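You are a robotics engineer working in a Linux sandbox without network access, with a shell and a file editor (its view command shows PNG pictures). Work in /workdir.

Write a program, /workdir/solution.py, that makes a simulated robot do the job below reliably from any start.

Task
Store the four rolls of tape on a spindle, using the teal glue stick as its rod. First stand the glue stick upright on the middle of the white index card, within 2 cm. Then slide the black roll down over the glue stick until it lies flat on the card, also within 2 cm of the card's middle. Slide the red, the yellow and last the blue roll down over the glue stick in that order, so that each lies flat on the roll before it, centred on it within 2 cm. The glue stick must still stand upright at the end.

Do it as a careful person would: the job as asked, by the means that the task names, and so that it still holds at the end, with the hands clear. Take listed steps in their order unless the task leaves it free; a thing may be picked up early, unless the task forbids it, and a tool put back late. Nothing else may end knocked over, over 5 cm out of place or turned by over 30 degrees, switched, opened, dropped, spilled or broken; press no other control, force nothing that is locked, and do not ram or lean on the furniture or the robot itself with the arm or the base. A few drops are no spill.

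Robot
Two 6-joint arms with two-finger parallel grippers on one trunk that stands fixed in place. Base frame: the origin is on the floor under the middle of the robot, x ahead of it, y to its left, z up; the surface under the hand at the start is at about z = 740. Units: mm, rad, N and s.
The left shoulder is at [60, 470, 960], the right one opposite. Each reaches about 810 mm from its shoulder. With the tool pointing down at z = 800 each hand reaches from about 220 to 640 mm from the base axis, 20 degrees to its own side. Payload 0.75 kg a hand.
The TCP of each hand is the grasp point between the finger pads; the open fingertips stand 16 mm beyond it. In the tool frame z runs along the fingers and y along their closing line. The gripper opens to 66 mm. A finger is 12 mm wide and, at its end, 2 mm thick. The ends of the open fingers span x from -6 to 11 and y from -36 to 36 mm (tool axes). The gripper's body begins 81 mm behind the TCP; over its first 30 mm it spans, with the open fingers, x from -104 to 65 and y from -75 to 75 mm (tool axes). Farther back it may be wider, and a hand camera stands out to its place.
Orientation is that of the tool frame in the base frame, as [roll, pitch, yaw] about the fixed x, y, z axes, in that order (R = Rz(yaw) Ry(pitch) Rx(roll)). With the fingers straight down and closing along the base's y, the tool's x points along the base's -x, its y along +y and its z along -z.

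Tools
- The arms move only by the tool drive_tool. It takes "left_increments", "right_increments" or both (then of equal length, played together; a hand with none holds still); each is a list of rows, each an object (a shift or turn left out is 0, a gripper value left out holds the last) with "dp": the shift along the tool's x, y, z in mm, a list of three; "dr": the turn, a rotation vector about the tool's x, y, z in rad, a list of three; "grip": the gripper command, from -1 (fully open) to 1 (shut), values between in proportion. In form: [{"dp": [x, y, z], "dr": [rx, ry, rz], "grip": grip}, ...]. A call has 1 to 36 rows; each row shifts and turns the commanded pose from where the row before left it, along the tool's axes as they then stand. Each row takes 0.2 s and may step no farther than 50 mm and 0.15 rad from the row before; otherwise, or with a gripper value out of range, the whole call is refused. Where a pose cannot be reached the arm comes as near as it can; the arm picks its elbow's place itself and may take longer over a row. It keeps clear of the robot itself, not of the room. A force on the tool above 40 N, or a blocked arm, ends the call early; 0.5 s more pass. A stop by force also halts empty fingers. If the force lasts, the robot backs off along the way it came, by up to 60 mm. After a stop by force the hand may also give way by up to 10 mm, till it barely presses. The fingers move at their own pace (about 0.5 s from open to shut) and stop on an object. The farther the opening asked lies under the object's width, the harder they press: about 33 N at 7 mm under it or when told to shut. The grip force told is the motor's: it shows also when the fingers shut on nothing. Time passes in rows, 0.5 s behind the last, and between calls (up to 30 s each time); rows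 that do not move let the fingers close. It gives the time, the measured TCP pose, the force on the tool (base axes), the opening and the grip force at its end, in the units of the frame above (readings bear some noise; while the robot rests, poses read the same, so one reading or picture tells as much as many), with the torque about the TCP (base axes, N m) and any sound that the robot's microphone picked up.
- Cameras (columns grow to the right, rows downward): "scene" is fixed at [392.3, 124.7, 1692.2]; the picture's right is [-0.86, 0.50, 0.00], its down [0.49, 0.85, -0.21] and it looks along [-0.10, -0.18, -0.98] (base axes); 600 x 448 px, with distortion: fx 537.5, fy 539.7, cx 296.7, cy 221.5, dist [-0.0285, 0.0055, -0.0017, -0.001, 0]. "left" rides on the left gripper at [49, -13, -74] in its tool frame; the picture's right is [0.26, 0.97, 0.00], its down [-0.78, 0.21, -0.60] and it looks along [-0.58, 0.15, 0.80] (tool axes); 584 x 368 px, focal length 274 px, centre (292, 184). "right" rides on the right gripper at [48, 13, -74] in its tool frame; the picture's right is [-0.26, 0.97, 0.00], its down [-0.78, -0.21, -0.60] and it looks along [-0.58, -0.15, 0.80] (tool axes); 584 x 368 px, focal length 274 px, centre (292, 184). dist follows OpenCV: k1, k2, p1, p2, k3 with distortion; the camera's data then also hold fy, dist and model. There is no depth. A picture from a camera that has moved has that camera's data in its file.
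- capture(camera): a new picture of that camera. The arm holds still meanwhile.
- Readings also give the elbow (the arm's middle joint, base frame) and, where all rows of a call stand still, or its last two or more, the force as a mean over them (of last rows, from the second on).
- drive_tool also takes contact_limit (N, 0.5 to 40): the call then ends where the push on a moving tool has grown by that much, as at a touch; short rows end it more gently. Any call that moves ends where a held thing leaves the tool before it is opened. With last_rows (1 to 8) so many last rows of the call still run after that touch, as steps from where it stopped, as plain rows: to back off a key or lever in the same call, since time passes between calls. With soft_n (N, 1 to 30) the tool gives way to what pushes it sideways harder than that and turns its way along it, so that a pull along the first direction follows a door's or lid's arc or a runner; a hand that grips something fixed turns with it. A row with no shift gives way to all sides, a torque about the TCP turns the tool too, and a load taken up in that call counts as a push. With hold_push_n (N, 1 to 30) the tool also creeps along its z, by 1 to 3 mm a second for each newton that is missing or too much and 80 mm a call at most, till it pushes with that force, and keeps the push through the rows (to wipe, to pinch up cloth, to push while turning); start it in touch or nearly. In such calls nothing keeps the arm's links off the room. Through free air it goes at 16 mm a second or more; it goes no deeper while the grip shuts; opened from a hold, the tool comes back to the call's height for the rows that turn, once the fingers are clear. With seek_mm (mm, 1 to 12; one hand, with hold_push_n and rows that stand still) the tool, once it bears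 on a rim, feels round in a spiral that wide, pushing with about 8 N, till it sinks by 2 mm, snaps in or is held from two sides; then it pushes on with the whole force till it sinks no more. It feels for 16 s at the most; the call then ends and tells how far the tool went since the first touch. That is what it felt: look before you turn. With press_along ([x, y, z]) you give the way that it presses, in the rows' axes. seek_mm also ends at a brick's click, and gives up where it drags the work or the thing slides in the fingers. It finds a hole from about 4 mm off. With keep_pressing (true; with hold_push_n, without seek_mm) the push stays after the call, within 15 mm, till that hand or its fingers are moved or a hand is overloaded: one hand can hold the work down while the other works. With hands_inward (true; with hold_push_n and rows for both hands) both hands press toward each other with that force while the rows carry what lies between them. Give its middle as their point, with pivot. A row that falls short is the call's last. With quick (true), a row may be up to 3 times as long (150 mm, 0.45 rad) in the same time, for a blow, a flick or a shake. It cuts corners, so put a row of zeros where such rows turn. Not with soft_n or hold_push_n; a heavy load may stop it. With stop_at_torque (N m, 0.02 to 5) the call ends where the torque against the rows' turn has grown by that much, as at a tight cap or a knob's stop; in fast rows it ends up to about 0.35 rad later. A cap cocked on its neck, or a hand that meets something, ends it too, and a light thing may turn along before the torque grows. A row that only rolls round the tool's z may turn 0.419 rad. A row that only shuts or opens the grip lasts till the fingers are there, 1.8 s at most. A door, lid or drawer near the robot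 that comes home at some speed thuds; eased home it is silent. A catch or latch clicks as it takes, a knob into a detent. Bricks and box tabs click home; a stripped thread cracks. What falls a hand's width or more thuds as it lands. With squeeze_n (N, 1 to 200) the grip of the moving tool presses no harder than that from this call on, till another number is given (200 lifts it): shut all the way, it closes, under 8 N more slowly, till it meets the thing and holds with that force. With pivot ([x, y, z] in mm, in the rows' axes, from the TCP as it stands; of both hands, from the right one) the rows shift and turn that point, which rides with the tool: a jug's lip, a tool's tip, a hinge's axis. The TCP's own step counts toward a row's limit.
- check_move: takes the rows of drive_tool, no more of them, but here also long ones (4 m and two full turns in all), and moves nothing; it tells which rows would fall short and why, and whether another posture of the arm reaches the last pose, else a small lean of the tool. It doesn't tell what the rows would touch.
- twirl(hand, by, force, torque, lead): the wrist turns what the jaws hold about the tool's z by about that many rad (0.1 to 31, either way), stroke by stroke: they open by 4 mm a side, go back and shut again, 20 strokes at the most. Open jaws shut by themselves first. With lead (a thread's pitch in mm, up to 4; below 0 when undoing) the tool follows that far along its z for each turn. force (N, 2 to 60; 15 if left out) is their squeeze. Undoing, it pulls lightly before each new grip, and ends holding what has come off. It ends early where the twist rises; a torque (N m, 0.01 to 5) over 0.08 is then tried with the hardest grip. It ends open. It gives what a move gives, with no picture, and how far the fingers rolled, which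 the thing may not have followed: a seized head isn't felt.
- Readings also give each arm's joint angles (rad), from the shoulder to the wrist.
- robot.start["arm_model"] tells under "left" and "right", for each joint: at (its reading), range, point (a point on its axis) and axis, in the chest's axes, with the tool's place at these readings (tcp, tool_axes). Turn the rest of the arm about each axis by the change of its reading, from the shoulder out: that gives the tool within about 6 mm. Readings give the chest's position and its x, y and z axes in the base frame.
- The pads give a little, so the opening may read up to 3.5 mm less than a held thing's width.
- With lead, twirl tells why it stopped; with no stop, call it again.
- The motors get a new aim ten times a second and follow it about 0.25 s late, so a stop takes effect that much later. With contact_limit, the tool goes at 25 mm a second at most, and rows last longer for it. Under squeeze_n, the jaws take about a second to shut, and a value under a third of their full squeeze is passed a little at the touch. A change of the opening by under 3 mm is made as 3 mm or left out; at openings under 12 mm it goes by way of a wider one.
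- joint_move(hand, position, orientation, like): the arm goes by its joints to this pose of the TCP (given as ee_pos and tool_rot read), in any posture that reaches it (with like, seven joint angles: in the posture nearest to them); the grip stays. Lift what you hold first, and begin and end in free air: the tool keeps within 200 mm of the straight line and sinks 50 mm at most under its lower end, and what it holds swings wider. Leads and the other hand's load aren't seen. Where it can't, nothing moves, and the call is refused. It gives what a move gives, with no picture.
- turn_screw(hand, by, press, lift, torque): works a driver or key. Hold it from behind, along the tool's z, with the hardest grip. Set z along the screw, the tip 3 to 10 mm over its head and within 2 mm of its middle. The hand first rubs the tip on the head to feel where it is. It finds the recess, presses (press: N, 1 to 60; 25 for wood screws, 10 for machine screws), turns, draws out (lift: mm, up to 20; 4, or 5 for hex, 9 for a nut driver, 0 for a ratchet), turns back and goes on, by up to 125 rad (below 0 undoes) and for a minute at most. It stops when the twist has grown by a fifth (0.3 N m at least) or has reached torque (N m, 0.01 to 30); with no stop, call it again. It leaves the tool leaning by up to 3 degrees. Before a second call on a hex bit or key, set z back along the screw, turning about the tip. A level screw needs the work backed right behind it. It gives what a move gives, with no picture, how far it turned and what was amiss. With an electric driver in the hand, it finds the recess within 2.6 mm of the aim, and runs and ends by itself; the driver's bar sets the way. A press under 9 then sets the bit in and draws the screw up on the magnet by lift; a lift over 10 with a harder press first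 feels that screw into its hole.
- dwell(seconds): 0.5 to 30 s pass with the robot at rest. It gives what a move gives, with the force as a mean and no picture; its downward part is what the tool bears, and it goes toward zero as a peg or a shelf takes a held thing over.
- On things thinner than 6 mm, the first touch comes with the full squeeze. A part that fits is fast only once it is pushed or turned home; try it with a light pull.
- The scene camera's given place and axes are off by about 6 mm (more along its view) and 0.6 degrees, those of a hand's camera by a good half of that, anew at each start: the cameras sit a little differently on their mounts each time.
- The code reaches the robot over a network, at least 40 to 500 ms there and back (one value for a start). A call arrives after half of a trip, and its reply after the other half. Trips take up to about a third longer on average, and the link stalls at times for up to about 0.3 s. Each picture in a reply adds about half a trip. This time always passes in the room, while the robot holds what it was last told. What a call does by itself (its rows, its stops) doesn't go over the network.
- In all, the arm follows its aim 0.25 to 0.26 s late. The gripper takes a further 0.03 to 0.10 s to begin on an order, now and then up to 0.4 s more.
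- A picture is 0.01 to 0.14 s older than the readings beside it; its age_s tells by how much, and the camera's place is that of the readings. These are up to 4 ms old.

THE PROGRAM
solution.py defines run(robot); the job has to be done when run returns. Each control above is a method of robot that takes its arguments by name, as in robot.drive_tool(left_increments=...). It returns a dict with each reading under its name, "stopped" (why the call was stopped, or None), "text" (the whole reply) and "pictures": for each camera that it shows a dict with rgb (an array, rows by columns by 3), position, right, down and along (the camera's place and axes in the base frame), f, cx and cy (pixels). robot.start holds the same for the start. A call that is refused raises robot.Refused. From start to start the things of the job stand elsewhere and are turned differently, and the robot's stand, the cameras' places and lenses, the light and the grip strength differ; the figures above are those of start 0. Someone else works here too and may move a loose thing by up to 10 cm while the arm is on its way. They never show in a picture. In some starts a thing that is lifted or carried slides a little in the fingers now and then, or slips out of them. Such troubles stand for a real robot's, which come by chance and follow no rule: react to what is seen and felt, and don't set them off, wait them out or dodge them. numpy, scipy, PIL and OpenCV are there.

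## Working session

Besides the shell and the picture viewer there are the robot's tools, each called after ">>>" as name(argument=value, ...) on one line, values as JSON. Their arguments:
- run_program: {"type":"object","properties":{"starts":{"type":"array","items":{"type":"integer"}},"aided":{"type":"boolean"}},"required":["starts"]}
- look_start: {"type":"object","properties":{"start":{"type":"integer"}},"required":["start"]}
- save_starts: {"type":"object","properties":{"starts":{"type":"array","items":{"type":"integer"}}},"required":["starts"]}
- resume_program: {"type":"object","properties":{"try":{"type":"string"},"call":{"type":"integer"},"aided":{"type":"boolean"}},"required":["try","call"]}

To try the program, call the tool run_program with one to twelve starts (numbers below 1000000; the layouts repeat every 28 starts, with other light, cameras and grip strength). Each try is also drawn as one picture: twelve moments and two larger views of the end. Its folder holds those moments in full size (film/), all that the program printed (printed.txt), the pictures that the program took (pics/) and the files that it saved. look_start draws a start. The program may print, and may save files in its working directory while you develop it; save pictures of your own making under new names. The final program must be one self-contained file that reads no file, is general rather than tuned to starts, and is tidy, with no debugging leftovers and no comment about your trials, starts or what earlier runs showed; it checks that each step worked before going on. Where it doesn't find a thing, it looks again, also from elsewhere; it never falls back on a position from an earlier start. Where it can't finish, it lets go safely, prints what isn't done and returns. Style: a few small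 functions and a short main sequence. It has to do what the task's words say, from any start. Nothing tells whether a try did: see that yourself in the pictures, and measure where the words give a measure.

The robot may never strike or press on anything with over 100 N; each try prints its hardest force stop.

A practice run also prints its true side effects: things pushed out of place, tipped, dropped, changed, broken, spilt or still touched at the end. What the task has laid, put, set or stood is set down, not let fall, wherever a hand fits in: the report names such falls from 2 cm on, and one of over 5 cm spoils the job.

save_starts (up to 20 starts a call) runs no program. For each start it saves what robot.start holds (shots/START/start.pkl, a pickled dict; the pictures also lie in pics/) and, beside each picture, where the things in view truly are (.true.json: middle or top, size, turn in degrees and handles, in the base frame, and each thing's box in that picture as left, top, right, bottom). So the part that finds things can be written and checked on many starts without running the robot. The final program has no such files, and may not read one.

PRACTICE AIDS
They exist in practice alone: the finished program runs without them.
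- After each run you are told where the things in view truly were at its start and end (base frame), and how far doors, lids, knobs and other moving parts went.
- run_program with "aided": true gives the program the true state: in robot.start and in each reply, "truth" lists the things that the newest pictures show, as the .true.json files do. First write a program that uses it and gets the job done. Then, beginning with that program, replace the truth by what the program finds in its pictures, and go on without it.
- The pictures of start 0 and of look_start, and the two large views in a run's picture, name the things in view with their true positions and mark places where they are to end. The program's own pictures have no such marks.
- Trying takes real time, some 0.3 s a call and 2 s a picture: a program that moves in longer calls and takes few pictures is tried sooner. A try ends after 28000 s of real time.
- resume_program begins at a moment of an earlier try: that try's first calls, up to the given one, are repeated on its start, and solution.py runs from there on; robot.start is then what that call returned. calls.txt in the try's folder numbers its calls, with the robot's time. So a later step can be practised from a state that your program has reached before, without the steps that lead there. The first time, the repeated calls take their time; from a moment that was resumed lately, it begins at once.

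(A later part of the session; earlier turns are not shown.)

>>> run_program(starts=[28,29,33], aided=true)

```text
start 28: the program ran to its end; ended at 482 s after 162 calls; force stops 0; side effects: none; picture: runs/012_start28/film.png
truly, at the start (base frame, mm): glue stick middle [470.0, 100.0, 781.0], turned -90.0 degrees; index card middle [310.0, 22.0, 740.0], turned -158.0 degrees; insulating tape roll middle [460.0, -107.0, 749.0], turned 8.0 degrees; insulating tape roll middle [487.0, -255.0, 749.0], turned 9.0 degrees; insulating tape roll middle [296.0, -168.0, 749.0], turned -162.0 degrees; insulating tape roll middle [412.0, 187.0, 749.0], turned -116.0 degrees; glue stick cap middle [470.0, 100.0, 820.0], turned -90.0 degrees; large gear wheel middle [595.0, 159.0, 825.0], turned -90.0 degrees; large gear wheel middle [591.0, 205.0, 825.0], turned -90.0 degrees; large gear wheel middle [623.0, 184.0, 825.0], turned -90.0 degrees; five-hole strut middle [596.0, 275.0, 826.0], turned 10.0 degrees; five-hole strut middle [595.0, 291.0, 826.0], turned 7.0 degrees; five-hole strut middle [594.0, 307.0, 826.0], turned 4.0 degrees; four-hole strut middle [716.0, 155.0, 826.0], turned 2.0 degrees; three-hole strut middle [670.0, 286.0, 826.0], turned 103.0 degrees; kitchen scale tare button middle [578.0, -121.0, 759.0], slid to -0.0 (shut 0.0, open 2.0)
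truly, at the end (base frame, mm): glue stick middle [310.0, 22.0, 781.0], turned -28.0 degrees; index card middle [310.0, 22.0, 740.0], turned -158.0 degrees; insulating tape roll middle [460.0, -107.0, 749.0], turned 8.0 degrees; insulating tape roll middle [487.0, -255.0, 749.0], turned 9.0 degrees; insulating tape roll middle [296.0, -168.0, 749.0], turned -162.0 degrees; insulating tape roll middle [412.0, 187.0, 749.0], turned -116.0 degrees; plastic bag middle [584.0, 426.0, 886.0]; five-hole strut middle [594.0, 307.0, 826.0], turned 4.0 degrees; computer power button middle [699.0, -500.0, 970.0], slid to -0.0 (shut 0.0, open 2.0); five-hole strut middle [595.0, 291.0, 826.0], turned 7.0 degrees; dust cloth middle [593.0, -476.0, 741.0], its own corners [[497.0, -382.0, 741.0], [496.0, -569.0, 742.0], [682.0, -563.0, 744.0], [684.0, -376.0, 743.0]], 95% lying open; five-hole strut middle [596.0, 275.0, 826.0], turned 10.0 degrees; sorting tray middle [677.0, 322.0, 840.0], turned -86.0 degrees; large gear wheel middle [591.0, 205.0, 825.0], turned -90.0 degrees; square axle middle [676.0, 299.0, 828.0], turned 121.0 degrees; three-hole strut middle [670.0, 286.0, 826.0], turned 103.0 degrees
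truly, parts that move: kitchen scale tare button slides from 0 (shut) to 2 (open) mm: -0 at the start, -0 to -0 on the way, -0 at the end; computer power button slides from 0 (shut) to 2 (open) mm: -0 at the start, -0 to -0 on the way, -0 at the end
setback: sabotage
setback: row 2 steps farther than a row can; nothing moved
setback: row 2 steps farther than a row can; nothing moved

start 29: the program ran to its end; ended at 287 s after 106 calls; force stops 0; side effects: none; picture: runs/012_start29/film.png
truly, at the start (base frame, mm): glue stick middle [420.0, 50.0, 781.0], turned -90.0 degrees; index card middle [293.0, -60.0, 740.0], turned 160.0 degrees; insulating tape roll middle [438.0, -159.0, 749.0], turned 136.0 degrees; insulating tape roll middle [415.0, -336.0, 749.0], turned -20.0 degrees; insulating tape roll middle [296.0, -282.0, 749.0], turned 110.0 degrees; insulating tape roll middle [368.0, 213.0, 749.0], turned 125.0 degrees; glue stick cap middle [420.0, 50.0, 820.0], turned -90.0 degrees; dust cloth middle [543.0, -526.0, 741.0], its own corners [[447.0, -432.0, 741.0], [446.0, -619.0, 742.0], [632.0, -613.0, 744.0], [634.0, -426.0, 743.0]], 95% lying open; kitchen scale tare button middle [528.0, -171.0, 759.0], slid to -0.0 (shut 0.0, open 2.0); rubber stamp middle [740.0, -410.0, 779.0], turned -80.0 degrees; large gear wheel middle [573.0, 134.0, 825.0], turned -90.0 degrees; kitchen scale middle [610.0, -110.0, 749.0], turned -86.0 degrees; five-hole strut middle [546.0, 225.0, 826.0], turned 10.0 degrees; five-hole strut middle [545.0, 241.0, 826.0], turned 7.0 degrees; desktop computer middle [807.0, -550.0, 875.0], turned -90.0 degrees; five-hole strut middle [544.0, 257.0, 826.0], turned 4.0 degrees
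truly, at the end (base frame, mm): glue stick middle [297.0, -54.0, 781.0], turned 169.0 degrees; index card middle [293.0, -59.0, 740.0], turned 160.0 degrees; insulating tape roll middle [438.0, -159.0, 749.0], turned 136.0 degrees; insulating tape roll middle [415.0, -336.0, 749.0], turned -20.0 degrees; insulating tape roll middle [296.0, -282.0, 749.0], turned 110.0 degrees; insulating tape roll middle [368.0, 213.0, 749.0], turned 125.0 degrees; plastic bag middle [534.0, 376.0, 886.0]; large gear wheel middle [522.0, 415.0, 825.0], turned -90.0 degrees; computer power button middle [649.0, -550.0, 970.0], slid to -0.0 (shut 0.0, open 2.0); dust cloth middle [543.0, -526.0, 741.0], its own corners [[447.0, -432.0, 741.0], [446.0, -619.0, 742.0], [632.0, -613.0, 744.0], [634.0, -426.0, 743.0]], 95% lying open; small model wheel middle [625.0, 397.0, 831.0], turned -90.0 degrees; five-hole strut middle [544.0, 257.0, 826.0], turned 4.0 degrees; five-hole strut middle [545.0, 241.0, 826.0], turned 7.0 degrees; three-hole strut middle [652.0, 394.0, 826.0], turned -86.0 degrees; five-hole strut middle [546.0, 225.0, 826.0], turned 10.0 degrees; sorting tray middle [627.0, 272.0, 840.0], turned -86.0 degrees
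truly, parts that move: kitchen scale tare button slides from 0 (shut) to 2 (open) mm: -0 at the start, -0 to -0 on the way, -0 at the end; computer power button slides from 0 (shut) to 2 (open) mm: -0 at the start, -0 to -0 on the way, -0 at the end
setback: sabotage

start 33: the program ran to its end; ended at 240 s after 86 calls; force stops 0; side effects: glue stick tipped; glue stick was dropped, not set down; picture: runs/012_start33/film.png
truly, at the start (base frame, mm): glue stick middle [470.0, 150.0, 781.0], turned -90.0 degrees; index card middle [302.0, 17.0, 740.0], turned 15.0 degrees; insulating tape roll middle [484.0, -8.0, 749.0], turned -158.0 degrees; insulating tape roll middle [495.0, -158.0, 749.0], turned 85.0 degrees; insulating tape roll middle [382.0, -100.0, 749.0], turned 27.0 degrees; insulating tape roll middle [401.0, 250.0, 749.0], turned -1.0 degrees; glue stick cap middle [470.0, 150.0, 820.0], turned -90.0 degrees; large gear wheel middle [595.0, 209.0, 825.0], turned -90.0 degrees; large gear wheel middle [591.0, 255.0, 825.0], turned -90.0 degrees; large gear wheel middle [623.0, 234.0, 825.0], turned -90.0 degrees; five-hole strut middle [596.0, 325.0, 826.0], turned 10.0 degrees; five-hole strut middle [595.0, 341.0, 826.0], turned 7.0 degrees; five-hole strut middle [594.0, 357.0, 826.0], turned 4.0 degrees; kitchen scale tare button middle [578.0, -71.0, 759.0], slid to -0.0 (shut 0.0, open 2.0); plastic bag middle [584.0, 476.0, 886.0]; bent strut middle [692.0, 339.0, 836.0], turned 91.0 degrees
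truly, at the end (base frame, mm): glue stick middle [403.0, 30.0, 753.0], turned 81.0 degrees; index card middle [302.0, 17.0, 740.0], turned 15.0 degrees; insulating tape roll middle [484.0, -8.0, 749.0], turned -158.0 degrees; insulating tape roll middle [495.0, -158.0, 749.0], turned 85.0 degrees; insulating tape roll middle [382.0, -100.0, 749.0], turned 27.0 degrees; insulating tape roll middle [401.0, 250.0, 749.0], turned -1.0 degrees; plastic bag middle [584.0, 476.0, 886.0]; five-hole strut middle [594.0, 357.0, 826.0], turned 4.0 degrees; five-hole strut middle [595.0, 341.0, 826.0], turned 7.0 degrees; five-hole strut middle [596.0, 325.0, 826.0], turned 10.0 degrees; dust cloth middle [593.0, -426.0, 741.0], its own corners [[497.0, -332.0, 741.0], [495.0, -519.0, 742.0], [682.0, -513.0, 744.0], [684.0, -326.0, 743.0]], 95% lying open; large gear wheel middle [591.0, 255.0, 825.0], turned -90.0 degrees; sorting tray middle [677.0, 372.0, 840.0], turned -86.0 degrees; parts tub middle [677.0, 372.0, 805.0], turned -86.0 degrees; large gear wheel middle [595.0, 209.0, 825.0], turned -90.0 degrees; large gear wheel middle [623.0, 234.0, 825.0], turned -90.0 degrees
truly, parts that move: kitchen scale tare button slides from 0 (shut) to 2 (open) mm: -0 at the start, -0 to -0 on the way, -0 at the end; computer power button slides from 0 (shut) to 2 (open) mm: -0 at the start, -0 to -0 on the way, -0 at the end
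setback: sabotage
setback: the glue stick is out of reach
setback: the glue stick is out of reach
setback: the glue stick is out of reach
setback: the glue stick is out of reach
setback: the glue stick is out of reach
Stopped, as the glue stick is out of reach. Not done: stand the glue stick on the card; slide the black roll on; slide the red roll on; slide the yellow roll on; slide the blue roll on
```

```bash
cd /workdir && ls && wc -l src/* && cat src/a_head.py src/b_vision.py
```

```text
a1.py
a2.py
a3.py
a4.py
a5.py
a6.py
a7.py
a8.py
build.sh
core0.py
keep.py
kin.py
lg.py
mont.py
mv.py
pics
pv.py
rep.py
runs
sab_stick.py
shots
show.py
solution.py
src
src_proto
start0
summ.py
t1.py
t10.py
t11.py
t2.py
t3.py
t4.py
t5.py
t6.py
t7.py
t8.py
t9.py
vis0.py
   90 src/a_head.py
  263 src/b_vision.py
  179 src/c_arm.py
   71 src/d_calib.py
  377 src/e_task.py
   21 src/z_dev.py
 1001 total
"""Stand the glue stick on the index card and slide four rolls of tape down over it.

The scene camera tells roughly where things are. Each arm is calibrated on the card, and its
own camera then guides every grasp and every fit. Poses are 4 x 4 matrices in mm; a thing's
pose has its origin in the middle of its underside and z along its own axis.
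"""
from collections import namedtuple
from contextlib import suppress
from functools import partial
from itertools import islice, product

import cv2
import numpy as np
from numpy.linalg import inv, norm
from scipy.ndimage import map_coordinates
from scipy.optimize import least_squares
from scipy.spatial.transform import Rotation

Thing = namedtuple("Thing", "name colour radius height pinch")

X, Y, Z = np.eye(3)
TABLE = 740.0
CARD_HALF = np.array([63.5, 38.1, 0.0])
LABEL_LOW, LABEL_HIGH, CAP_RIM = 10.0, 50.5, 94.5
ROLL_HEIGHT, HOLE_RADIUS, CORE_RADIUS = 19.0, 16.0, 17.9
TUB_TOP, TUB_RIM = TABLE + 130, 25.0
CARD = Thing("index card", "white", 74.0, 0.0, None)
STICK = Thing("glue stick", "teal", 12.3, 97.0, 56.0)
ROLLS = [Thing(f"{colour} roll", colour, radius, ROLL_HEIGHT, 12.5) for colour, radius
         in [("black", 31.5), ("red", 31.5), ("yellow", 28.0), ("blue", 27.0)]]


class Setback(Exception):
    """A step did not work out."""


# ---------------------------------------------------------------- geometry

def turn(vector):
    return Rotation.from_rotvec(vector).as_matrix()


def pose(place=(0, 0, 0), axes=np.eye(3)):
    result = np.eye(4)
    result[:3, :3], result[:3, 3] = axes, place
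    return result


def place(frame):
    return frame[:3, 3]


def apply(frame, points):
    return points @ frame[:3, :3].T + place(frame)


def moved(frame, shift, spin=(0, 0, 0)):
    """The frame shifted, and turned about its own origin, in base axes."""
    return pose(place(frame) + shift, turn(spin) @ frame[:3, :3])


def gap(start, goal):
    """The shift and the turn that take start to goal."""
    spin = Rotation.from_matrix(goal[:3, :3] @ start[:3, :3].T).as_rotvec()
    return place(goal) - place(start), spin


def at_height(point, height):
    return np.array([point[0], point[1], height])


def apart(a, b):
    """Level distance between two points."""
    return norm((a - b)[..., :2], axis=-1)


def lean(frame):
    """Angle between a thing's axis and the vertical."""
    return np.arccos(np.clip(frame[2, 2], -1, 1))


def circle(radius, height=0.0, count=60):
    angles = np.arange(count) * 2 * np.pi / count
    return np.c_[radius * np.cos(angles), radius * np.sin(angles), np.full(count, height)]


def cylinder(radius, low, high):
    return np.vstack([circle(radius, low), circle(radius, high)])


# ---------------------------------------------------------------- seeing

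# A shape is a list of convex bodies; a colour channel drops by at least so much at each one's edge.
Body = namedtuple("Body", "corners channel drop")
Marks = namedtuple("Marks", "points pixels normals sought")

FINGER = np.array([[7.8, 33, 16], [-2.3, 33, 16], [7.7, 34.3, 16],
                   [-10.4, 34.8, -14], [15.5, 42.4, -14]])
FINGER_SHAPE = [Body(FINGER, "grey", -3), Body(FINGER * [1, -1, 1], "grey", -3)]
CARD_SHAPE = [Body(CARD_HALF * [[1, 1, 0], [1, -1, 0], [-1, -1, 0], [-1, 1, 0]], "white", 20)]
CORE_SHAPE = [Body(circle(HOLE_RADIUS, ROLL_HEIGHT), "white", -10),
              Body(circle(CORE_RADIUS, ROLL_HEIGHT), "white", 10)]
TOP_SHAPE = [Body(circle(STICK.radius, CAP_RIM), "teal", 4)]
STICK_SHAPE = [Body(cylinder(STICK.radius, LABEL_HIGH, CAP_RIM), "teal", 4),
               Body(cylinder(STICK.radius, LABEL_LOW, LABEL_HIGH), "white", 15),
               Body(cylinder(STICK.radius, 0, LABEL_LOW), "teal", 4)]
WORK_AREA, WORK_SPAN = pose([400.0, -40.0, TABLE]), (280, 480)


class View:
    """A picture, its colour channels and the pose of the camera that took it."""

    def __init__(self, picture, camera=None):
        self.picture = picture
        self.camera = stated_camera(picture) if camera is None else camera
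        rgb = cv2.GaussianBlur(picture["rgb"].astype(np.float32), (0, 0), 0.7)
        red, green, blue = rgb.transpose(2, 0, 1)
        white, level = rgb.min(axis=2), rgb.max(axis=2) + 20
        teal = np.maximum(np.minimum(green, blue) - red - np.maximum(blue - green - 15, 0), 0)
        self.channels = {
            "grey": rgb.mean(axis=2), "white": white, "light": np.log(white + 20),
            "teal": teal, "tealness": teal / level,
            "black": 1 - np.maximum((level - white) / 60, level / 190),
            "red": (red - np.maximum(green, blue)) / level,
            "yellow": (np.minimum(red, green) - blue) / level,
            "blue": (blue - np.maximum(red, green)) / level}

    def project(self, points, camera=None):
        local = apply(inv(self.camera if camera is None else camera), points)
        flat = local[..., :2] / np.maximum(local[..., 2:], 1)
        lens, square = self.picture, (flat ** 2).sum(axis=-1, keepdims=True)
        k1, k2 = lens.get("dist", (0, 0))[:2]
        flat = flat * (1 + k1 * square + k2 * square ** 2)
        return flat * [lens["f"], lens.get("fy", lens["f"])] + [lens["cx"] - 0.5, lens["cy"] - 0.5]

    def ground(self, pixels, height):
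        """Roughly where the pixels' rays meet a level plane."""
        lens, eye = self.picture, place(self.camera)
        flat = (pixels - [lens["cx"], lens["cy"]]) / lens["f"]
        rays = np.c_[flat, np.ones(len(flat))] @ self.camera[:3, :3].T
        return eye + rays * (height - eye[2]) / np.minimum(rays[:, 2:], -0.01)

    def far_from(self, frame):
        return norm(place(frame) - place(self.camera)) > 500

    def sample(self, channel, pixels):
        return map_coordinates(self.channels[channel], [pixels[..., 1], pixels[..., 0]],
                               order=1, cval=np.nan)


def stated_camera(picture):
    axes = np.column_stack([picture["right"], picture["down"], picture["along"]])
    return pose(picture["position"], Rotation.from_matrix(axes).as_matrix())


def outline(view, body, frame):
    """Points along a convex body's outline, with their pixels and outward normals."""
    corners = view.project(apply(frame, body))
    hull = cv2.convexHull(corners.astype(np.float32), returnPoints=False)[:, 0]
    hull = np.r_[hull, hull[0]]
    sides = np.diff(corners[hull], axis=0)
    run = np.r_[0, np.cumsum(norm(sides, axis=1))]
    stops = (np.arange(72) + 0.5) / 72 * run[-1]
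    points = np.column_stack([np.interp(stops, run, column) for column in body[hull].T])
    normals = sides[np.searchsorted(run, stops) - 1, ::-1] * [1, -1]
    return points, view.project(apply(frame, points)), normals / norm(normals, axis=1)[:, None]


def find_marks(view, shape, frame, reach, visible=None):
    """The edges in the picture within reach pixels of a shape's outline."""
    found, sought = [], 0
    steps = np.arange(-reach, reach + 0.01, 0.125)
    for corners, channel, least in shape:
        points, pixels, normals = outline(view, corners, frame)
        across = normals[:, None]
        line = pixels[:, None] + steps[:, None] * across
        drop = sum(view.sample(channel, line - wide * across)
                   - view.sample(channel, line + wide * across) for wide in (0.6, 1.1))
        shown = np.isfinite(drop[:, len(steps) // 2])
        if visible:
            shown &= visible(apply(frame, points))
        drop = np.nan_to_num(drop / (2 * least))
        best = drop.argmax(axis=1)
        good = shown & (drop.max(axis=1) > 1) & (np.abs(steps[best]) < reach)
        found.append((points[good], line[np.arange(len(line)), best][good], normals[good]))
        sought += shown.sum()
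    return Marks(*map(np.concatenate, zip(*found)), sought)


def misses(view, marks, frame, camera=None):
    """How many pixels each mark lies off the outline."""
    offsets = view.project(apply(frame, marks.points), camera) - marks.pixels
    return (offsets * marks.normals).sum(axis=1)


def tempered(errors, scale):
    """Residuals in which outliers count for little."""
    return np.sign(errors) * np.sqrt(np.log1p((errors / scale) ** 2))


def fit(view, shape, guess, slack, reach=8, visible=None):
    """Lay a shape's outline on the picture's edges; slack says how far it may shift and turn.

    Returns the pose and the share of the outline that the picture confirms.
    """
    def varied(change):
        return moved(guess, *(change * slack).reshape(2, 3))

    change = np.zeros(6)
    for span in (reach, max(reach // 2, 3), 3, 2):
        marks = find_marks(view, shape, varied(change), span, visible)
        change = least_squares(
            lambda c: np.r_[tempered(misses(view, marks, varied(c)), span / 3), c], change).x
    hits = (np.abs(misses(view, marks, varied(change))) < 1.3).sum()
    return varied(change), hits / max(marks.sought, 12)


def grid_on(frame, span, height=0.0):
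    """Points 1 mm apart in a plane across the frame's z."""
    x, y = np.mgrid[-span[0]:span[0], -span[1]:span[1]]
    return apply(frame, np.stack([x, y, np.full(x.shape, height)], axis=-1))


def shifted(plan, offset):
    return np.roll(plan, -np.round(offset[:2]).astype(int), (0, 1))


def contrast(plan, full, highs, *lows):
    """For each place in a plan view: how well it is higher at highs than at all lows (0 to 1)."""
    total = 0
    for high, *beside in zip(highs, *lows):
        step = shifted(plan, high) - np.max([shifted(plan, low) for low in beside], axis=0)
        total = total + np.fmin(np.fmax(step / full, 0), 1)
    return total / len(highs)


def coverage(mask, points):
    return np.mean([shifted(mask, point) for point in points], axis=0)


def best(options):
    """The option whose last entry is the highest."""
    return max(options, key=lambda option: option[-1])


def peak(grid, score):
    score = cv2.GaussianBlur(score, (0, 0), 0.7)
    return grid.reshape(-1, 3)[score.argmax()], score.max()


def find_card(view, near, span):
    grid = grid_on(pose(place(near)), span)
    plan = view.sample("light", view.project(grid))
    rim = np.array([point for side in (-1, 1) for along in (-0.75, 0, 0.75)
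                    for point in ([side, along, 0], [along, side, 0])])
    inside, outside = (rim * CARD_HALF + margin * np.trunc(rim) for margin in (-9, 9))
    options = []
    for angle in np.arange(0, np.pi, np.pi / 18):
        axes = turn(angle * Z)
        score = contrast(plan, 0.5, inside @ axes.T, outside @ axes.T)
        options.append((axes, *peak(grid, cv2.blur(score, (15, 15)))))
    axes, centre, score = best(options)
    far = view.far_from(near)
    slack = [10, 10, 0, 0, 0, 0.1] if far else [10, 10, 15, 0.1, 0.1, 0.1]
    card, share = fit(view, CARD_SHAPE, pose(centre, axes), slack, 6 if far else 16)
    if far: note("card", at=place(card), score=score, share=share)  #DEV
    return card if score > 0.6 and share > 0.6 else None


def find_roll(view, roll, near, span):
    """A roll is known by its white core in tape of its colour."""
    pixels = view.project(grid_on(near, span, ROLL_HEIGHT))
    plan, tinted = view.sample("light", pixels), view.sample(roll.colour, pixels) > 0.3
    hole, core, tape = (circle(radius, count=20) for radius in (12.5, 17, 22))
    ring = contrast(plan, 0.25, core, hole, tape) * coverage(tinted, tape)
    centre, score = peak(grid_on(near, span), ring)
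    found = pose(centre, near[:3, :3])
    if view.far_from(found):
        note("roll", c=roll.colour, at=place(found), score=score)  #DEV
        return found if score > 0.5 else None
    found, share = best(fit(view, CORE_SHAPE, guess, [6, 6, 6, 0.08, 0.08, 0], 10)
                        for guess in (found, near))
    note("roll", c=roll.colour, at=place(found), axis=np.degrees(found[:2, 2]), score=score, share=share)  #DEV
    return found if score > 0.1 and share > 0.4 else None


def find_standing_stick(view, near, span):
    """The stick is known by its top, as its glossy sides mirror what is around them."""
    upright = pose(place(near))
    pixels = view.project(grid_on(upright, span, CAP_RIM))
    plan, tinted = view.sample("teal", pixels), view.sample("tealness", pixels) > 0.15
    inside, outside = (circle(radius, count=20) for radius in (9, 16))
    disc = contrast(plan, 15, inside, outside) * coverage(tinted, inside)
    centre, score = peak(grid_on(upright, span), cv2.blur(disc, (5, 5)))
    stick, share = fit(view, TOP_SHAPE, pose(centre), [4, 4, 0, 0, 0, 0], 4 if view.far_from(near) else 8)
    note("stick", at=place(stick), score=score, share=share)  #DEV
    return stick if score > 0.6 and share > 0.5 else None


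def fit_stick(view, guess, slack, reach):
    """Fit the whole stick by the side that faces the camera."""
    def visible(points):
        local = apply(inv(guess), points)
        ray = apply(inv(guess), place(view.camera)) - local
        facing = (ray * local)[:, :2].sum(axis=1) > -0.3 * STICK.radius * apart(ray, 0)
        return facing | (local[:, 2] > CAP_RIM - 5)

    guess, _ = fit(view, STICK_SHAPE, guess, slack, reach, visible)
    return fit(view, STICK_SHAPE, guess, slack, 4, visible)


def find_lying_stick(view, near, span):
    """Try the stick, either way round, along each teal patch of the cap's size."""
    options = [(None, 0.65)]
    _, labels = cv2.connectedComponents((view.channels["tealness"] > 0.15).astype(np.uint8))
    for label in 1 + np.flatnonzero(np.bincount(labels.ravel())[1:] > 100):
        patch = view.ground(np.argwhere(labels == label)[:, ::-1], TABLE + STICK.radius)
        spreads, axes = np.linalg.eigh(np.cov(patch.T))
        middle, (width, length) = patch.mean(axis=0), np.sqrt(12 * np.abs(spreads[1:]))
        if 14 < width < 38 and 30 < length < 75 and (np.abs(middle - place(near))[:2] < span).all():
            for way in (axes[:, 2], -axes[:, 2]):
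                foot = middle - (LABEL_HIGH + CAP_RIM) / 2 * way
                guess = pose(foot, np.c_[-Z, np.cross(Z, way), way])
                options.append(fit_stick(view, guess, [10, 10, 1, 0, 0, 0.2], 4 if view.far_from(guess) else 12))
    if len(options) > 1: note("lying", o=[(place(f).round(1), f[:2, 2].round(2), round(float(s), 2)) for f, s in options[1:]])  #DEV
    return best(options)[0]


def find(view, thing, near=WORK_AREA, span=WORK_SPAN):
    """The pose of a thing within span mm of near, or None."""
    if thing in ROLLS:
        return find_roll(view, thing, near, span)
    if thing is CARD:
        return find_card(view, near, span)
    lying = find_lying_stick(view, near, span)
    return find_standing_stick(view, pose(at_height(place(near), TABLE)), span) if lying is None else lying


def find_tub(view):
    """The parts tub, known by its orange tray, as posts: rows of x, y, top and radius."""
    grid = grid_on(pose([600, 0, TUB_TOP]), (300, 650))
    orange = (view.sample("red", view.project(grid)) > 0.45).astype(np.uint8)
    orange = cv2.morphologyEx(orange, cv2.MORPH_CLOSE, np.ones((9, 9)))
    _, labels, stats, _ = cv2.connectedComponentsWithStats(orange)
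    if stats[1:, 4].max(initial=0) < 4000:
        return np.empty((0, 4))
    tray = grid[labels == 1 + stats[1:, 4].argmax()][:, :2]
    hull = cv2.convexHull(tray.astype(np.float32))[:, 0]
    spots = np.vstack([np.linspace(a, b, int(norm(b - a) / 15) + 1, endpoint=False)
                       for a, b in zip(hull, np.roll(hull, 1, axis=0))] + [tray[::700]])
    return np.c_[spots, np.tile([TUB_TOP, TUB_RIM], (len(spots), 1))]
```

```bash
cd /workdir && cat src/c_arm.py src/d_calib.py
```

```text
# ---------------------------------------------------------------- moving

JOINTS = [0, 1, 3, 4, 5, 6]
SAG = np.array([0, -7, 0, 0, 0, 0]) * 1e-3
FRICTION = np.array([2.3, 19, 6.5, 1.5, 2.5, 1.5]) * 1e-3
TRAVEL_HEIGHT = TABLE + 150
WRIST, REACH = -200 * Z, 580.0


class Arm:
    """An arm with its hand and camera.

    The readings are corrected by calibrated joint offsets, and each command leads the joints
    by their sag and friction, which are learnt as the arm moves.
    """

    def __init__(self, robot, side):
        self.robot, self.side = robot, side
        model, chest = robot.start["arm_model"][side], np.array(robot.start["chest position"])
        self.axes = np.array([axis / norm(axis) for axis in np.array(model["axis"])[JOINTS]])
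        self.pivots = np.array(model["point"])[JOINTS] + chest
        self.shoulder = self.pivots[1]
        self.rest = np.array(model["at"])[JOINTS]
        self.rest_tool = pose(model["tcp"] + chest,
                              Rotation.from_matrix(np.transpose(model["tool_axes"])).as_matrix())
        self.offsets, self.shift = np.zeros(6), np.zeros(3)
        self.sag, self.friction = SAG, FRICTION
        self.read(robot.start)
        self.command, self.first_joints = self.tool, self.joints
        self.mount = inv(self.tool) @ stated_camera(robot.start["pictures"][side])
        self.load = self.held = self.source = None

    def chain(self, joints):
        """The tool's pose and its Jacobian at these joint angles."""
        frame, axes, pivots = np.eye(4), [], []
        for axis, pivot, angle in zip(self.axes, self.pivots, joints - self.rest):
            axes.append(frame[:3, :3] @ axis)
            pivots.append(apply(frame, pivot))
            spin = turn(axis * angle)
            frame = frame @ pose(pivot - spin @ pivot, spin)
        tool = frame @ self.rest_tool
        return tool, np.hstack([np.cross(axes, place(tool) - pivots), axes]).T

    def solve(self, goal, joints):
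        for _ in range(30):
            tool, jacobian = self.chain(joints)
            step = np.linalg.lstsq(jacobian, np.concatenate(gap(tool, goal)), rcond=3e-5)[0]
            joints = joints + step / max(1, np.abs(step).max() / 0.4)
            if np.abs(step).max() < 1e-4:
                break
        return (joints + np.pi) % (2 * np.pi) - np.pi

    def joints_for(self, goal, near=(0, 0.5, 1.3, 0, 1.3, 0)):
        return self.solve(moved(goal, -self.shift), near + self.offsets) - self.offsets

    def tool_at(self, joints):
        return moved(self.chain(joints + self.offsets)[0], self.shift)

    def read(self, reply):
        def reading(name):
            return np.array(reply[f"{self.side}_{name}"])

        stated = pose(reading("ee_pos"), Rotation.from_euler("xyz", reading("tool_rot")).as_matrix())
        self.joints = self.solve(stated, reading("joint angles")[JOINTS])
        self.tool = self.tool_at(self.joints)
        self.opening, self.push = reading("grip_width"), reading("ft_force")[2]

    def look(self):
        picture = self.robot.capture(camera=self.side)["pictures"][self.side]
        note("look", side=self.side, picture=picture, tool=self.tool, mount=self.mount, joints=self.joints, opening=self.opening)  #DEV
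        return View(picture, self.tool @ self.mount)

    def first_look(self):
        picture = self.robot.start["pictures"][self.side]
        return View(picture, self.tool_at(self.first_joints) @ self.mount)

    def stance(self, point, yaw=0.0, tilt=0.0):
        """Tool pose at a point: yaw from the line out of the shoulder, fingers tilted forward."""
        out = point - self.shoulder
        heading = turn((np.arctan2(out[1], out[0]) + yaw) * Z)
        return pose(point, heading @ turn((np.pi - tilt) * Y))

    def reaches(self, goal):
        """Whether the elbow stays bent: a stretched arm reads its friction as a great force."""
        return norm(apply(goal, WRIST) - self.shift - self.shoulder) < REACH

    def drawn_in(self, goal):
        """The goal, brought toward the shoulder as far as the reach demands."""
        while not self.reaches(goal):
            goal = moved(goal, 0.005 * at_height(self.shoulder - place(goal), 0))
        return goal

    def rows(self, poses):
        steps = [gap(pose(), inv(a) @ b) for a, b in zip([self.command] + poses, poses)]
        return {f"{self.side}_increments": [{"dp": list(dp), "dr": list(dr)} for dp, dr in steps]}

    def allows(self, *goals):
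        """Whether its reach and the robot's own body let the arm take these poses in turn."""
        inward = at_height(0.1 * (self.shoulder - place(goals[0])), TABLE + 210 - goals[0][2, 3])
        high = self.joints_for(moved(goals[0], inward))
        path = [(self.joints + high) / 2, high]
        path += [self.joints_for(moved(goal, -6 * X - 8 * Z)) for goal in goals]
        reply = self.robot.check_move(**self.rows([self.chain(joints)[0] for joints in path]))
        note("check", side=self.side, text=reply["text"])  #DEV
        return "short" not in reply["text"]

    def follow(self, path, learn=True):
        """Drive through joint angles that begin at the present ones."""
        way = np.clip(np.diff(path, axis=0) / 3e-4, -1, 1)
        lead = way * self.friction
        aims = [path[0] + 0.7 * lead[0], *(path[1:] + lead),
                *(path[-1] + share * lead[-1] for share in (1, 1, 0.3))]
        poses = [self.chain(aim + self.sag)[0] for aim in aims]
        for first in range(0, len(poses), 36):
            reply = self.robot.drive_tool(**self.rows(poses[first:first + 36]))
            self.command = poses[first:first + 36][-1]
            self.read(reply)
            note("move", side=self.side, tool=self.tool, goal=self.tool_at(path[-1]), push=self.push, opening=self.opening, joints=self.joints, sag=self.sag, friction=self.friction)  #DEV
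            if reply["stopped"] or "out of reach" in reply["text"]:
                self.command, self.sag, learn = self.chain(self.joints)[0], SAG, False
                break
        if reply["stopped"] or (learn and self.push > 20):
            raise Setback(f"the {self.side} arm was stopped on its way")
        if learn:
            miss = np.clip(path[-1] - self.joints, -0.012, 0.012)
            self.sag = self.sag + 0.4 * miss
            self.friction = np.clip(self.friction + 0.15 * miss * way[-1], 0.4 * FRICTION, 2 * FRICTION)

    def move(self, goal, pace=25.0, learn=True):
        """Go in a straight line, by at most pace mm a row."""
        end, shift = self.joints_for(goal), place(goal) - place(self.tool)
        count = int(1.6 * max(norm(shift) / pace, norm(end - self.joints) / 0.09)) + 2
        path = [self.joints]
        for share in 0.5 - 0.5 * np.cos(np.linspace(0, np.pi, count + 1)[1:]):
            axes = self.tool_at(self.joints + share * (end - self.joints))[:3, :3]
            path.append(self.joints_for(pose(place(self.tool) + share * shift, axes), path[-1]))
        self.follow(np.array(path), learn)

    def trim(self, goal, within=0.7):
        """Take out what a move has missed, sparing the stiff joints where that will do."""
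        weights = np.array([1, 1, 0.4, 40, 40, 40])
        for patience in (1, 1, 1, 1, 1, 1.3, 1.3, 1.6, 1.6, 2, 2, 3):
            miss = np.concatenate(gap(self.tool, goal))
            if norm(miss[:3] * [1, 1, 0.3]) < within * patience:
                return
            jacobian = self.chain(self.joints + self.offsets)[1] * weights[:, None]
            used = np.abs(self.joints_for(goal) - self.joints) >= [0, 0.005, 0.005, 0.006, 0, 0.01]
            step = np.linalg.lstsq(jacobian * used, miss * weights, rcond=0.02)[0]
            self.follow(self.joints + np.outer([0, 0.5, 1], step))
        raise Setback(f"the {self.side} hand does not get to its place")

    def settle(self, goal, pace=25.0, within=0.7):
        if norm(gap(self.tool, goal)[0]) > 3 or norm(gap(self.tool, goal)[1]) > 0.02:
            self.move(goal, pace)
        self.trim(goal, within)

    def rise(self, height=TRAVEL_HEIGHT, pace=12.0):
        if self.tool[2, 3] < height - 10:
            self.move(moved(self.tool, (height - self.tool[2, 3]) * Z), pace)

    def grip(self, opening, squeeze=200):
        rows = {f"{self.side}_increments": [{"grip": 1 - opening / 33}, {}]}
        self.read(self.robot.drive_tool(**rows, squeeze_n=squeeze))
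        note("grip", side=self.side, tool=self.tool, push=self.push, opening=self.opening)  #DEV

    def holds(self):
        return self.load is not None and abs(self.opening + 1 - 2 * self.load.radius) < 5

    def release(self):
        self.load = None
        self.grip(66)

    def park(self):
        goal = self.stance(self.shoulder * [1, 1.04, 1] + [270, 0, 50])
        if norm(gap(self.tool, goal)[0]) > 40:
            self.rise()
            self.move(goal, 35)


# ---------------------------------------------------------------- calibrating

# Where to look at a spot from: height, distance back, yaw and tilt.
VANTAGES = [(220, 70, 0, 0), (145, 55, -0.9, 0), (145, 55, 0.9, 0), (145, 125, 0, 0.35),
            (145, 25, 0, -0.15), (220, 160, 0, 0.3), (160, 95, -0.6, 0.2), (160, 95, 0.6, 0.2)]


def looks_at(arm, spot):
    """Views of a spot on the table from one side after another."""
    for height, back, yaw, tilt in VANTAGES:
        goal = arm.stance(at_height(spot, TABLE + height), yaw, tilt)
        goal = moved(goal, back * np.cross(Z, goal[:3, 1]))
        if arm.reaches(goal) and arm.allows(goal):
            arm.move(goal)
            yield arm.look()


def finger_marks(arm, views):
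    """Find the open fingers in the mean of several pictures: the camera's mount and their edges."""
    def near_tip(points):
        return apply(inv(fingers), points)[:, 2] > -9

    rgb = np.mean([view.picture["rgb"] for view in views], axis=0)
    view = View({**views[0].picture, "rgb": rgb}, arm.mount)
    fingers = pose()
    points, _, normals = map(np.vstack, zip(*(outline(view, body.corners, fingers) for body in FINGER_SHAPE)))
    shifts = np.mgrid[-12:12.1:0.75, -12:12.1:0.75, -14:14.1:1].reshape(3, -1).T
    pixels = view.project(points + shifts[:, None])
    rise = view.sample("grey", pixels + 2 * normals) - view.sample("grey", pixels - 2 * normals)
    fingers = pose(shifts[np.nansum(rise.clip(-12, 12)[:, near_tip(points)], axis=1).argmax()])
    fingers, share = fit(view, FINGER_SHAPE, fingers, [3, 3, 3, 0.006, 0.006, 0.006], 4, near_tip)
    note("fingers", side=arm.side, share=share, shift=place(fingers))  #DEV
    if share < 0.6:
        raise Setback(f"the {arm.side} camera does not show its fingers")
    return inv(fingers) @ arm.mount, find_marks(view, FINGER_SHAPE, fingers, 2, near_tip)


def card_marks(arm, card):
    """Joint angles, view and card edges of each look that shows the card."""
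    for view in looks_at(arm, place(card)):
        seen = find_card(view, card, (130, 130))
        if seen is not None:
            seen = seen if seen[:3, 0] @ card[:3, 0] > 0 else seen @ pose(axes=turn(np.pi * Z))
            yield arm.joints, view, find_marks(view, CARD_SHAPE, seen, 2)


def calibrate(arm, card):
    """Fit the arm's joint offsets and its camera's mount to looks at the card and the fingers."""
    def unpack(change):
        offsets, shift, slip, spin, yaw = np.split(change * slack, [6, 9, 12, 15])
        return offsets, shift, moved(mount, slip, spin), moved(card, 0, yaw * Z)

    def errors(change):
        offsets, shift, camera, target = unpack(change)
        return np.concatenate([misses(looks[0][1], fingers, pose(), camera)] + [
            misses(view, marks, target, moved(arm.chain(joints + offsets)[0], shift) @ camera)
            for joints, view, marks in looks])

    looks = list(islice(card_marks(arm, card), 6))
    if len(looks) < 3:
        raise Setback(f"the {arm.side} camera does not find the card")
    mount, fingers = finger_marks(arm, [view for _, view, _ in looks])
    slack = np.r_[0.02, 0.015, 0.015, 0.08, 0.03, 0.03, [15] * 3, [3] * 3, [0.006] * 3, 0.02]
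    change = least_squares(lambda c: np.r_[errors(c), c], np.zeros(16), loss="soft_l1").x
    note("calib", side=arm.side, n=len(looks), offs=np.degrees((change * slack)[:6]), rest=(change * slack)[6:12], mount=place(unpack(change)[2]), err=np.percentile(np.abs(errors(change)), [50, 90, 99]))  #DEV
    if np.percentile(np.abs(errors(change)), 93) > 2:
        raise Setback(f"the {arm.side} camera's looks at the card disagree")
    arm.offsets, arm.shift, arm.mount, _ = unpack(change)
    arm.tool = arm.tool_at(arm.joints)
```

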